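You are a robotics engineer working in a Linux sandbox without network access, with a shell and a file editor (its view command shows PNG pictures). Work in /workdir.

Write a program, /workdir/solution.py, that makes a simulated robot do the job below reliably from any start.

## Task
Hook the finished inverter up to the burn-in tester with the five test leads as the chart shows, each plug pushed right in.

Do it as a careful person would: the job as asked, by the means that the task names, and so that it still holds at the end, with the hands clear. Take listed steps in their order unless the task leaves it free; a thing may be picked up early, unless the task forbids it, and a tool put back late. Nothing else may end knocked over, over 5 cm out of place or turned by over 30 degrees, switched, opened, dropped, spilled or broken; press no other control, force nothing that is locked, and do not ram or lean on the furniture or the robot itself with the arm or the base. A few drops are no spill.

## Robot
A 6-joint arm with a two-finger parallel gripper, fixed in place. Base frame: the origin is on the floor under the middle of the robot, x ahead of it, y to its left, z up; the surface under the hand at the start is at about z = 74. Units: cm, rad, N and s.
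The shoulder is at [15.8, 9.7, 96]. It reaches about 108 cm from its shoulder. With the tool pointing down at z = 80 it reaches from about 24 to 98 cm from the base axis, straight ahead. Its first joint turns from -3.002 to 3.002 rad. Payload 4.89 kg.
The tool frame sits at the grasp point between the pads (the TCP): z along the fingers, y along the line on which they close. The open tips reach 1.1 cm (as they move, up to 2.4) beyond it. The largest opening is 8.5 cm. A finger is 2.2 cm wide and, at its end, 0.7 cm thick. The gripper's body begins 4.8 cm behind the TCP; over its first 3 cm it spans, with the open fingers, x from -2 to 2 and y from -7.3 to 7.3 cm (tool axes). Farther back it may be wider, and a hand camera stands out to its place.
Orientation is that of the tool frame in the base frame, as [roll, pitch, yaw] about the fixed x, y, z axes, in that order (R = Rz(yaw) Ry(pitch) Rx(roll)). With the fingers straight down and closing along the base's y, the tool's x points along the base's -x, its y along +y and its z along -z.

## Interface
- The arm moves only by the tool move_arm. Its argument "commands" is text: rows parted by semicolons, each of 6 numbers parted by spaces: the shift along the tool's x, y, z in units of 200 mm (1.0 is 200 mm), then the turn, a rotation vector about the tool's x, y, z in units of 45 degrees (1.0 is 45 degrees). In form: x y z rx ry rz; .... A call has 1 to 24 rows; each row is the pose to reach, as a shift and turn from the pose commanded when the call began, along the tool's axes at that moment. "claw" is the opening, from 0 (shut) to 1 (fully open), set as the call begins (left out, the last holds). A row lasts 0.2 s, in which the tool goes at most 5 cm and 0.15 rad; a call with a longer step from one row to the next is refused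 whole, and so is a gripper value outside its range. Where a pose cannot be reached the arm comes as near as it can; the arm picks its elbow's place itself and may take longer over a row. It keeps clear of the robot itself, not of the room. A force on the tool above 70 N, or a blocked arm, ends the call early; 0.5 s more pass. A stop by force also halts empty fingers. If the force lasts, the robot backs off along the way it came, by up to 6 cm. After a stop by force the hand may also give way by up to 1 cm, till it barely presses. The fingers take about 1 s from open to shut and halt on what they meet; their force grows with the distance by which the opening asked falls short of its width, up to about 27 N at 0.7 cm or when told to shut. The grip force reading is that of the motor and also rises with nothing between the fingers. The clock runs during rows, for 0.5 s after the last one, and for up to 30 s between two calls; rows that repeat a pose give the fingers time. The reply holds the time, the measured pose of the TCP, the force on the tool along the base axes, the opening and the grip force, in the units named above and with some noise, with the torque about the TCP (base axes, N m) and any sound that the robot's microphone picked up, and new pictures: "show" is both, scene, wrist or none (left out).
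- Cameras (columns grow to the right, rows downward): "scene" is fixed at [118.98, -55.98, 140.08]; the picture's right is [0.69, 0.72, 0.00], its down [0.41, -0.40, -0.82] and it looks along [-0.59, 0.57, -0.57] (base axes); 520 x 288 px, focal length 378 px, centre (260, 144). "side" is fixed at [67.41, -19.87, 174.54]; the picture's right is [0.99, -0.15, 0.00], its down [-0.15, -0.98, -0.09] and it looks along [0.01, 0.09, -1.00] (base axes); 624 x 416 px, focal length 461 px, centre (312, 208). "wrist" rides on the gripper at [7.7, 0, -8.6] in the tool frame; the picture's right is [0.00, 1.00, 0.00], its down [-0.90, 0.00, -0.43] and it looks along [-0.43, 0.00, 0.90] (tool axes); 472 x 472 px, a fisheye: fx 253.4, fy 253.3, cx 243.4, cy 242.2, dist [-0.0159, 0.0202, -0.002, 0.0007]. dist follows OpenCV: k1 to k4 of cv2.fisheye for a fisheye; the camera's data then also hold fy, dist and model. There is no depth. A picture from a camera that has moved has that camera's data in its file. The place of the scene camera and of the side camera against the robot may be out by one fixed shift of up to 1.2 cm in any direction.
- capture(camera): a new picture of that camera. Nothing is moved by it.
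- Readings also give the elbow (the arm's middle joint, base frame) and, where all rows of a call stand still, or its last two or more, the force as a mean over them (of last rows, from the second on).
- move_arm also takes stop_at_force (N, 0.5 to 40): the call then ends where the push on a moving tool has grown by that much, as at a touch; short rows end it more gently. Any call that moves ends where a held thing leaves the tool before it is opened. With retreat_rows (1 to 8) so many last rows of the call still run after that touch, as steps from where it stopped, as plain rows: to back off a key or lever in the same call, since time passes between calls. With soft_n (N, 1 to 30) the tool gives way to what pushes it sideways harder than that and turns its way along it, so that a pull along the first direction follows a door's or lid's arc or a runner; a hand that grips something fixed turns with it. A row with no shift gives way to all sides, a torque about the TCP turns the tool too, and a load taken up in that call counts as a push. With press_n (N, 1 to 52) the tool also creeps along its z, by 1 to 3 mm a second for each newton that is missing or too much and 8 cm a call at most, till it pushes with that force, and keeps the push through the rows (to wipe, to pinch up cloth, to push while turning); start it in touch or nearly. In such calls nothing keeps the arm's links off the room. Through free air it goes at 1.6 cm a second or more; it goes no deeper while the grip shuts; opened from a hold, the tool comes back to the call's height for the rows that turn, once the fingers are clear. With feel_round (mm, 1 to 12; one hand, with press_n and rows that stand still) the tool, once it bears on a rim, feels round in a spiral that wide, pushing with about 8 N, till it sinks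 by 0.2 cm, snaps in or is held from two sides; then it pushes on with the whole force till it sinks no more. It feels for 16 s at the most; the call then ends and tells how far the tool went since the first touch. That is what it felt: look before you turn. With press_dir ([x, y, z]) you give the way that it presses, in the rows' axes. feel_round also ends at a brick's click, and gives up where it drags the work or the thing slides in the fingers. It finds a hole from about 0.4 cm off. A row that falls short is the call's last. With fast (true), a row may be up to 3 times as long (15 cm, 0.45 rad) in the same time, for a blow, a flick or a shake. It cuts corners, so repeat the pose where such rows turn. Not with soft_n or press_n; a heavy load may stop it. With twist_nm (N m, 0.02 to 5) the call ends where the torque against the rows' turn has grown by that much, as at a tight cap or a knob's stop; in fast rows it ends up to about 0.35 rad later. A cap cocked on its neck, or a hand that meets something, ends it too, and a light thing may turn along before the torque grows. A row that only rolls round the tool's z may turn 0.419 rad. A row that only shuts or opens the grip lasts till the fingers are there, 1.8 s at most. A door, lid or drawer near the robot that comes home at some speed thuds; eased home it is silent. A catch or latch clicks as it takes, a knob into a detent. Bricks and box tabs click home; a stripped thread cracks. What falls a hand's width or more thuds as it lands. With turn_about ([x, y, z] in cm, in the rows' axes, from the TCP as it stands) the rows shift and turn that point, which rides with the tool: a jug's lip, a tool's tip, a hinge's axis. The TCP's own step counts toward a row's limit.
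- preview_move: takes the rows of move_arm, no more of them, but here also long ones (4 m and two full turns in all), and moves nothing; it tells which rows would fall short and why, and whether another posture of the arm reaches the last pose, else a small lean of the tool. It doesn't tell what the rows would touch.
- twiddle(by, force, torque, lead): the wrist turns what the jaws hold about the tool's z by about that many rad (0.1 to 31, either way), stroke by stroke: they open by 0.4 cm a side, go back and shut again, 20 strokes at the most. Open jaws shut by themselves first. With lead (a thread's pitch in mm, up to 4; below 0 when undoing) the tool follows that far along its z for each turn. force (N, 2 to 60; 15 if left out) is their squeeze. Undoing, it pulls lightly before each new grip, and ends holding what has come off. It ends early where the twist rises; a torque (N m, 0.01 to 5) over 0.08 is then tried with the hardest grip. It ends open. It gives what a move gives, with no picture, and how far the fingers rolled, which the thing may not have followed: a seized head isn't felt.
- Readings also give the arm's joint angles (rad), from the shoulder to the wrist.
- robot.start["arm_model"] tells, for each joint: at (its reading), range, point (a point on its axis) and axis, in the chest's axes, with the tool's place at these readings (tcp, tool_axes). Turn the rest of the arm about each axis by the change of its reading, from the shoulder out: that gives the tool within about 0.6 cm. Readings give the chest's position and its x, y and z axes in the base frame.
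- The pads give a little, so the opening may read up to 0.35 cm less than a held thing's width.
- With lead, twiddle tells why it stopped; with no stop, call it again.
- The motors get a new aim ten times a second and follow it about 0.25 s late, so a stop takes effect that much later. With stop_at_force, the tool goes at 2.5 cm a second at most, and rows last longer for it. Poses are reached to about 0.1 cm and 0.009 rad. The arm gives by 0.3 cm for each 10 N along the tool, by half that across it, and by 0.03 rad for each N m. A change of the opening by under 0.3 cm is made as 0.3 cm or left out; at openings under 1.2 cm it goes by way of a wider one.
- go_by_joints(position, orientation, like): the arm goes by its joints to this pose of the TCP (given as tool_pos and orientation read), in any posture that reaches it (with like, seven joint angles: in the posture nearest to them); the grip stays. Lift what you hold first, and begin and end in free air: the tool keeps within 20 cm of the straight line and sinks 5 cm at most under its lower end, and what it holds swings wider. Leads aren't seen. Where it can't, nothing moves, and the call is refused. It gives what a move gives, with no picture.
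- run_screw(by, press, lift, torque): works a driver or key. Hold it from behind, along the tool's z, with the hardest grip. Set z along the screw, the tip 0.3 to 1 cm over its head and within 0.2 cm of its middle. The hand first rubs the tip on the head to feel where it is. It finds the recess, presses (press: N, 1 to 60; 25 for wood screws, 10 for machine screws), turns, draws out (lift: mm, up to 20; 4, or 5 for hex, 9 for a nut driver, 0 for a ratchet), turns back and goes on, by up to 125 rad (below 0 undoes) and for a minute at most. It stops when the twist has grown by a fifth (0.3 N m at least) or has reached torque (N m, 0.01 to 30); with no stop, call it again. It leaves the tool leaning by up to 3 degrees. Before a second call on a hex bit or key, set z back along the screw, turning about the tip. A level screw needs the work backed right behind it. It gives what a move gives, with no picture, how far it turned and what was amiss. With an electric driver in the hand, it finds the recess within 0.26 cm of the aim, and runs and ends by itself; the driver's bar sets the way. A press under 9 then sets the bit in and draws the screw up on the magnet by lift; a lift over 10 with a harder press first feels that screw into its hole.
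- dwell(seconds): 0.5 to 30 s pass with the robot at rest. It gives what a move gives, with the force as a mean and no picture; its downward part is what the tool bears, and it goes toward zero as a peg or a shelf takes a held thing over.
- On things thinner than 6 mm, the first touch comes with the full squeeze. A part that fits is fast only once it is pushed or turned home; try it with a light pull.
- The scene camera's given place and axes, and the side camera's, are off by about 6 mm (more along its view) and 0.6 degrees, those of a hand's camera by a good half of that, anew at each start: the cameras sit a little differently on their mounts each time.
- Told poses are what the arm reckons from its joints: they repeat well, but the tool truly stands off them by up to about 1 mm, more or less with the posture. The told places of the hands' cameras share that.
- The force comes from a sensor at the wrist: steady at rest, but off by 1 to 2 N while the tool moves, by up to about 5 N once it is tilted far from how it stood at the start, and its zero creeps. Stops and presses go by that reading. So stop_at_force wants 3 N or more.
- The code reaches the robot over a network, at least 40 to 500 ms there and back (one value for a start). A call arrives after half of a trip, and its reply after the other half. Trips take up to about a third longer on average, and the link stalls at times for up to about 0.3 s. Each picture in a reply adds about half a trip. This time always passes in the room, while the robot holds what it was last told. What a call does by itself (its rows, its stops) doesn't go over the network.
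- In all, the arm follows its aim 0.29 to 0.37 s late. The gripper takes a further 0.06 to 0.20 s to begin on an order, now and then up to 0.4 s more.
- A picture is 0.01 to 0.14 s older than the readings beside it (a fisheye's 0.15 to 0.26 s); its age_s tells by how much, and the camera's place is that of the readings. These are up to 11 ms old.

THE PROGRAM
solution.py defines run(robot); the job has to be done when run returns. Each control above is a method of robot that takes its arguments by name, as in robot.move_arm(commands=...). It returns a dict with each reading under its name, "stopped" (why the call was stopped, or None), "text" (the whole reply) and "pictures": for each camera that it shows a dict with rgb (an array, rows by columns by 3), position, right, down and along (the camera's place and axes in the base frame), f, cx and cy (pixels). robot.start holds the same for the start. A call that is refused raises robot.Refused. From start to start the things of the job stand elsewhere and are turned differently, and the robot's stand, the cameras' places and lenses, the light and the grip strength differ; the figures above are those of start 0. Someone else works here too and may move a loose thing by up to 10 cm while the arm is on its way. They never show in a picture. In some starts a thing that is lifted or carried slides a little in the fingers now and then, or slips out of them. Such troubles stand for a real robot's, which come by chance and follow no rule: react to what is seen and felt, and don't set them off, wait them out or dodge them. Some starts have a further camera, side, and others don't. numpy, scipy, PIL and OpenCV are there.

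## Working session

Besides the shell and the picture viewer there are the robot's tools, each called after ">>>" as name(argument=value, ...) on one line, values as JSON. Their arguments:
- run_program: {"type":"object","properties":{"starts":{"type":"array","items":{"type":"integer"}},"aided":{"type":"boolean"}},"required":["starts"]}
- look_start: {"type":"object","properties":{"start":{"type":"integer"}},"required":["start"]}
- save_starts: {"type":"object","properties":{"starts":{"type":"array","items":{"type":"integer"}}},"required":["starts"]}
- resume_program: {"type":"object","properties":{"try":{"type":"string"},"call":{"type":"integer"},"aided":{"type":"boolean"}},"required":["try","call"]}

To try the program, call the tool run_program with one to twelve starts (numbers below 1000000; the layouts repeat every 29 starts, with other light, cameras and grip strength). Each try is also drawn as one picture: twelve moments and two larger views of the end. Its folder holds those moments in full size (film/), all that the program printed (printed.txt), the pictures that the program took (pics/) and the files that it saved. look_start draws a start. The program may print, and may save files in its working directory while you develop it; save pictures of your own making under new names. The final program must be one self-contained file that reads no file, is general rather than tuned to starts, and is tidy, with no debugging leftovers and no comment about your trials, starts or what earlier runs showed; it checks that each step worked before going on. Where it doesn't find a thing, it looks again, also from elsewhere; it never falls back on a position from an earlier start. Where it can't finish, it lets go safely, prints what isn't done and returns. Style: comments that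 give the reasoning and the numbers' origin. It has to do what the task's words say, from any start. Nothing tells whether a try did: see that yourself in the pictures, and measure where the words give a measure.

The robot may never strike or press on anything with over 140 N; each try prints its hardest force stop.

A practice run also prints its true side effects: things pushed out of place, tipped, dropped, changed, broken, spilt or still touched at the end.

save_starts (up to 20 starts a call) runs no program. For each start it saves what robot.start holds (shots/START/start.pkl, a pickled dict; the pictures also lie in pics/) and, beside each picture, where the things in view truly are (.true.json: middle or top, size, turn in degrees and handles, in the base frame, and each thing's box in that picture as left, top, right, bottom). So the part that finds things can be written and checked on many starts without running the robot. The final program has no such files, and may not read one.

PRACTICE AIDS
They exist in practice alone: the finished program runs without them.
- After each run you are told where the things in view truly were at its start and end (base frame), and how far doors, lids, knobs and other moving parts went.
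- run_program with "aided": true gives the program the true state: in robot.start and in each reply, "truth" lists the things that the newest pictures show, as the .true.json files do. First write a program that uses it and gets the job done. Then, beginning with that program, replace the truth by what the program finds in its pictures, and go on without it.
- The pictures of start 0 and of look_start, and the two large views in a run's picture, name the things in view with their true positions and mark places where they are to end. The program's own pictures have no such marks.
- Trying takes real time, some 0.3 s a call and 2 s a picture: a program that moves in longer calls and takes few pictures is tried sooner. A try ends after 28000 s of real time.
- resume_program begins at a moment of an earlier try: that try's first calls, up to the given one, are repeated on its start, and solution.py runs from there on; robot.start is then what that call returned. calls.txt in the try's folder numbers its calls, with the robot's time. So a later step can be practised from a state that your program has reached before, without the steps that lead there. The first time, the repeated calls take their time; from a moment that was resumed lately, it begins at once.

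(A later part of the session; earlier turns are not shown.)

View /workdir/view/a.png

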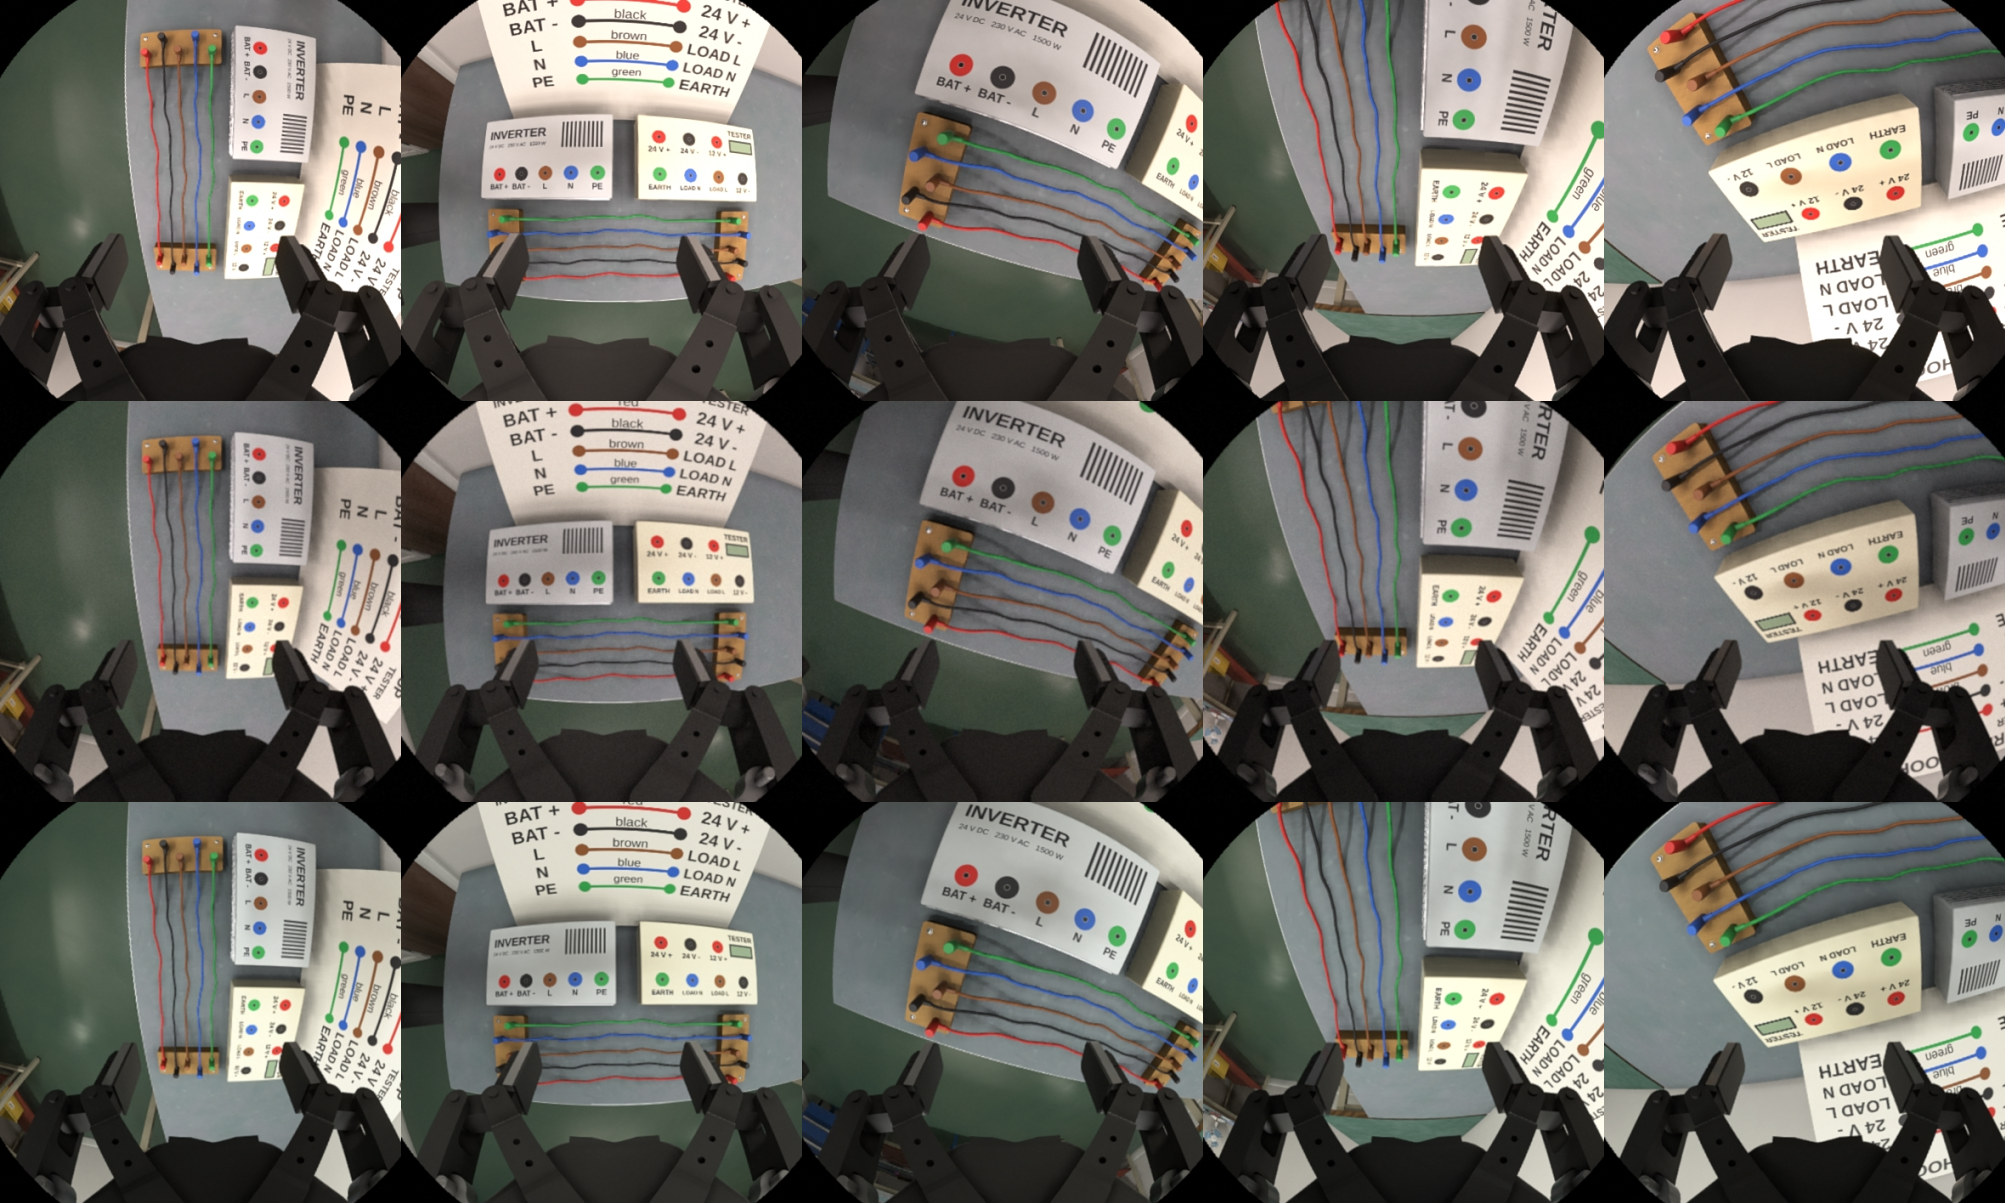

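View /workdir/view/b.png

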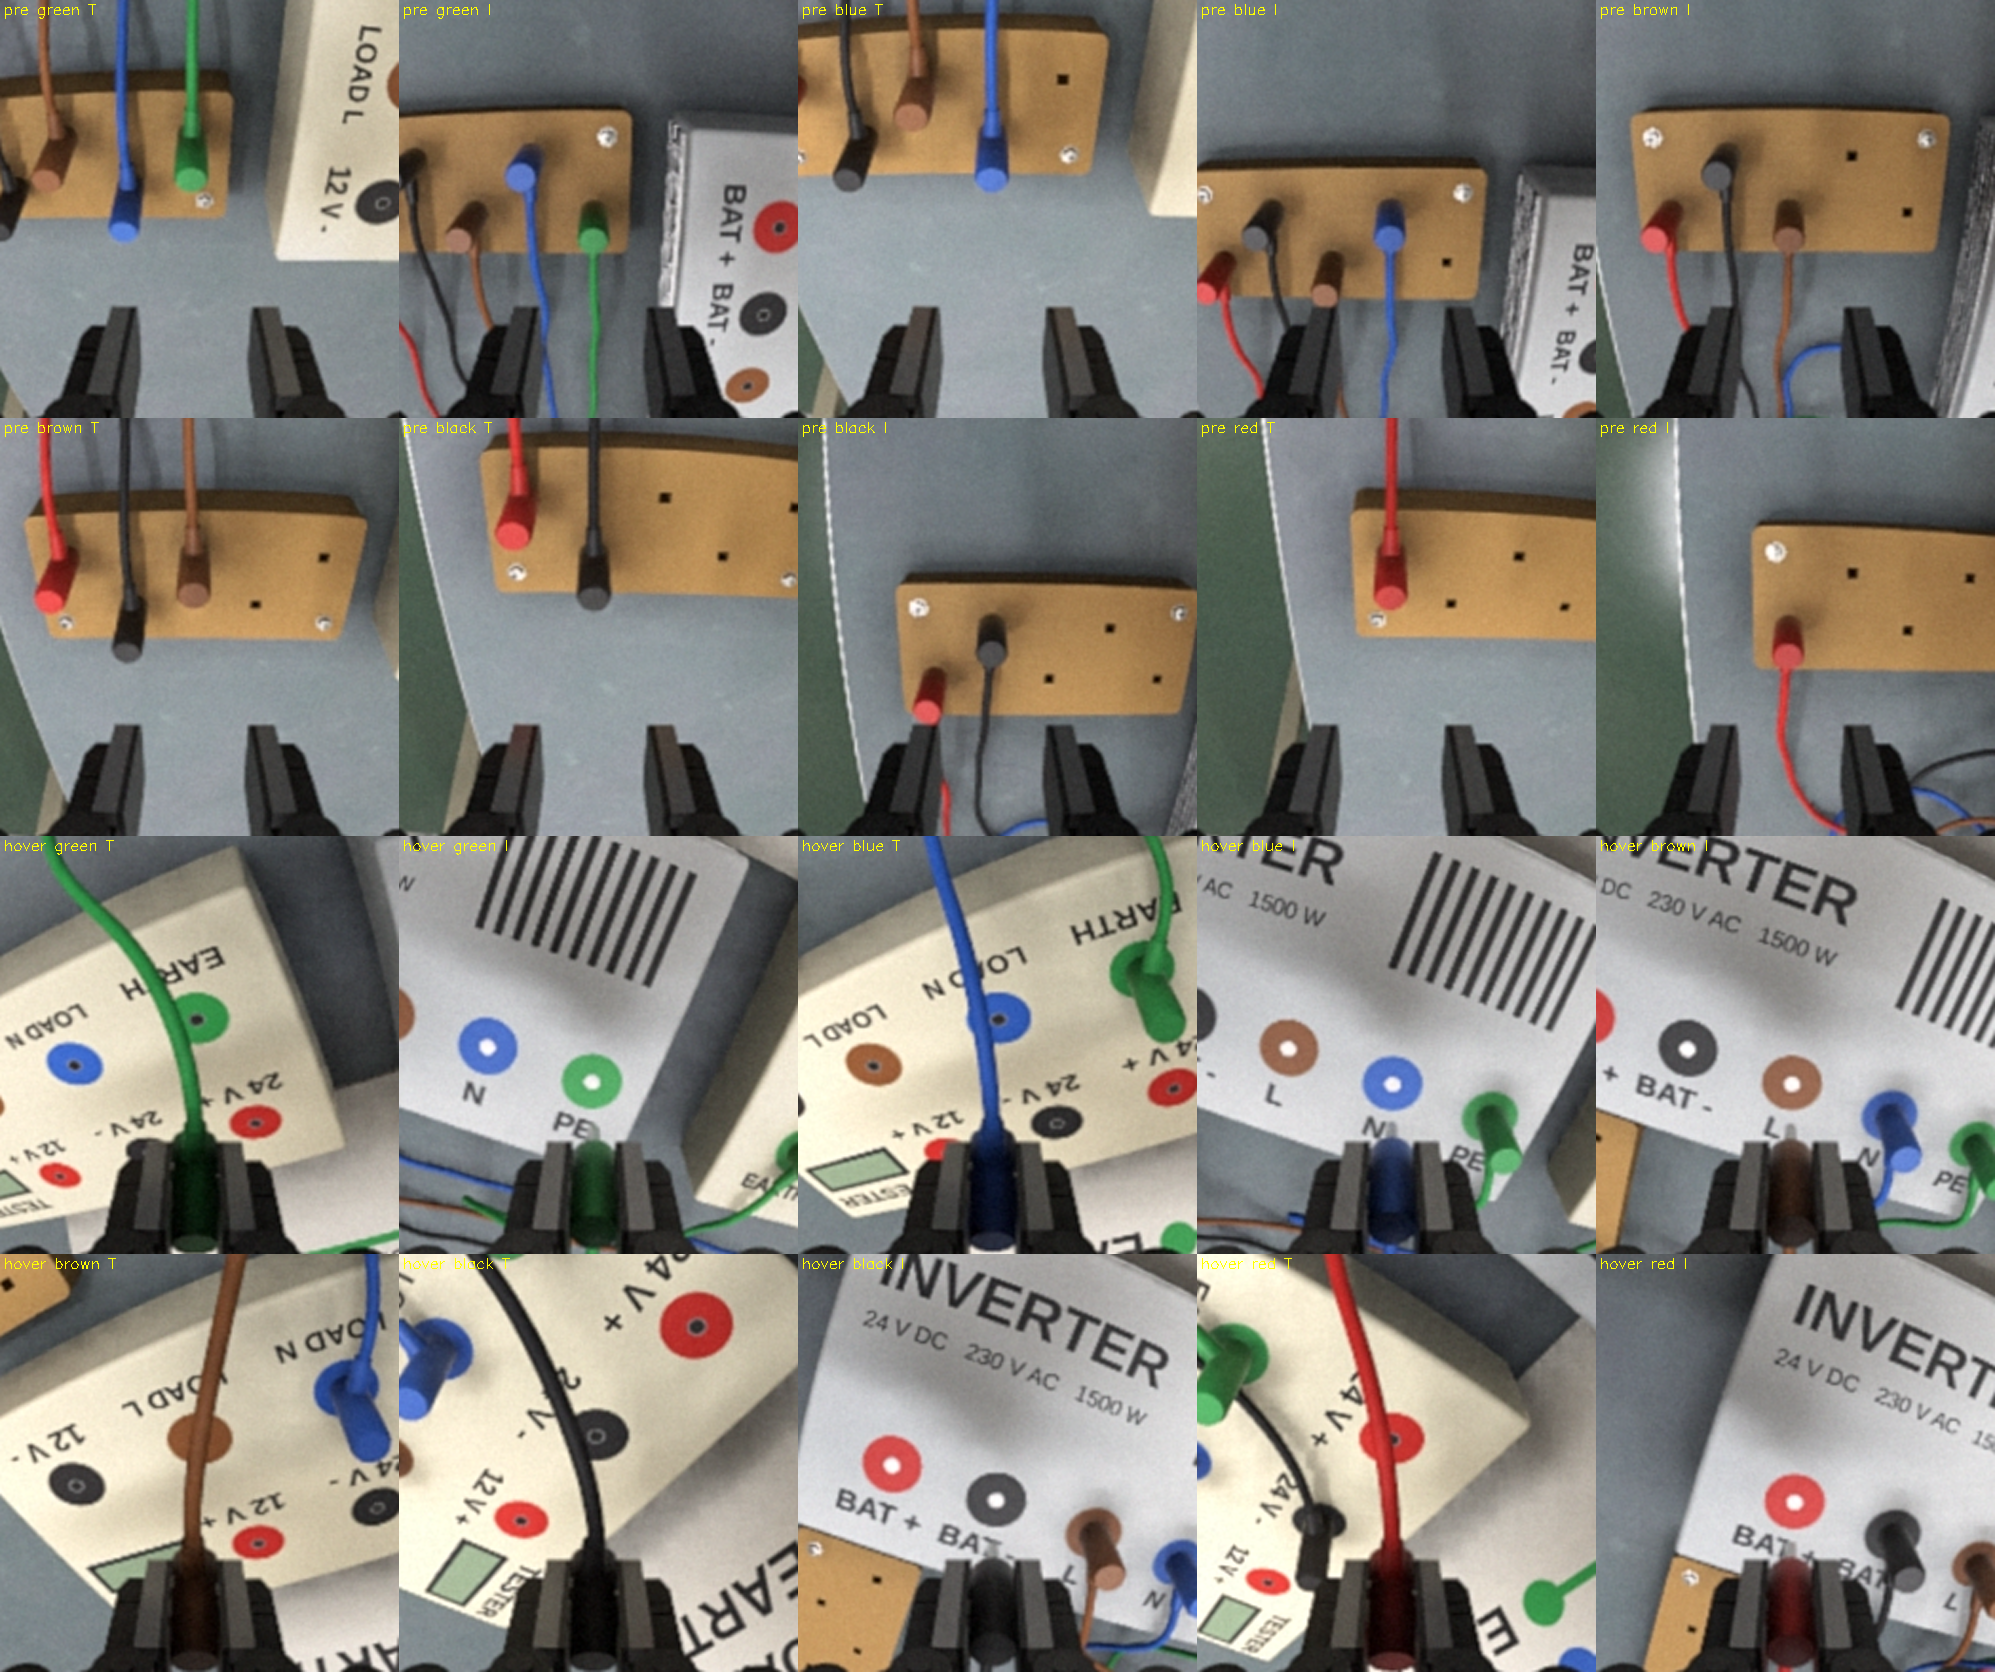

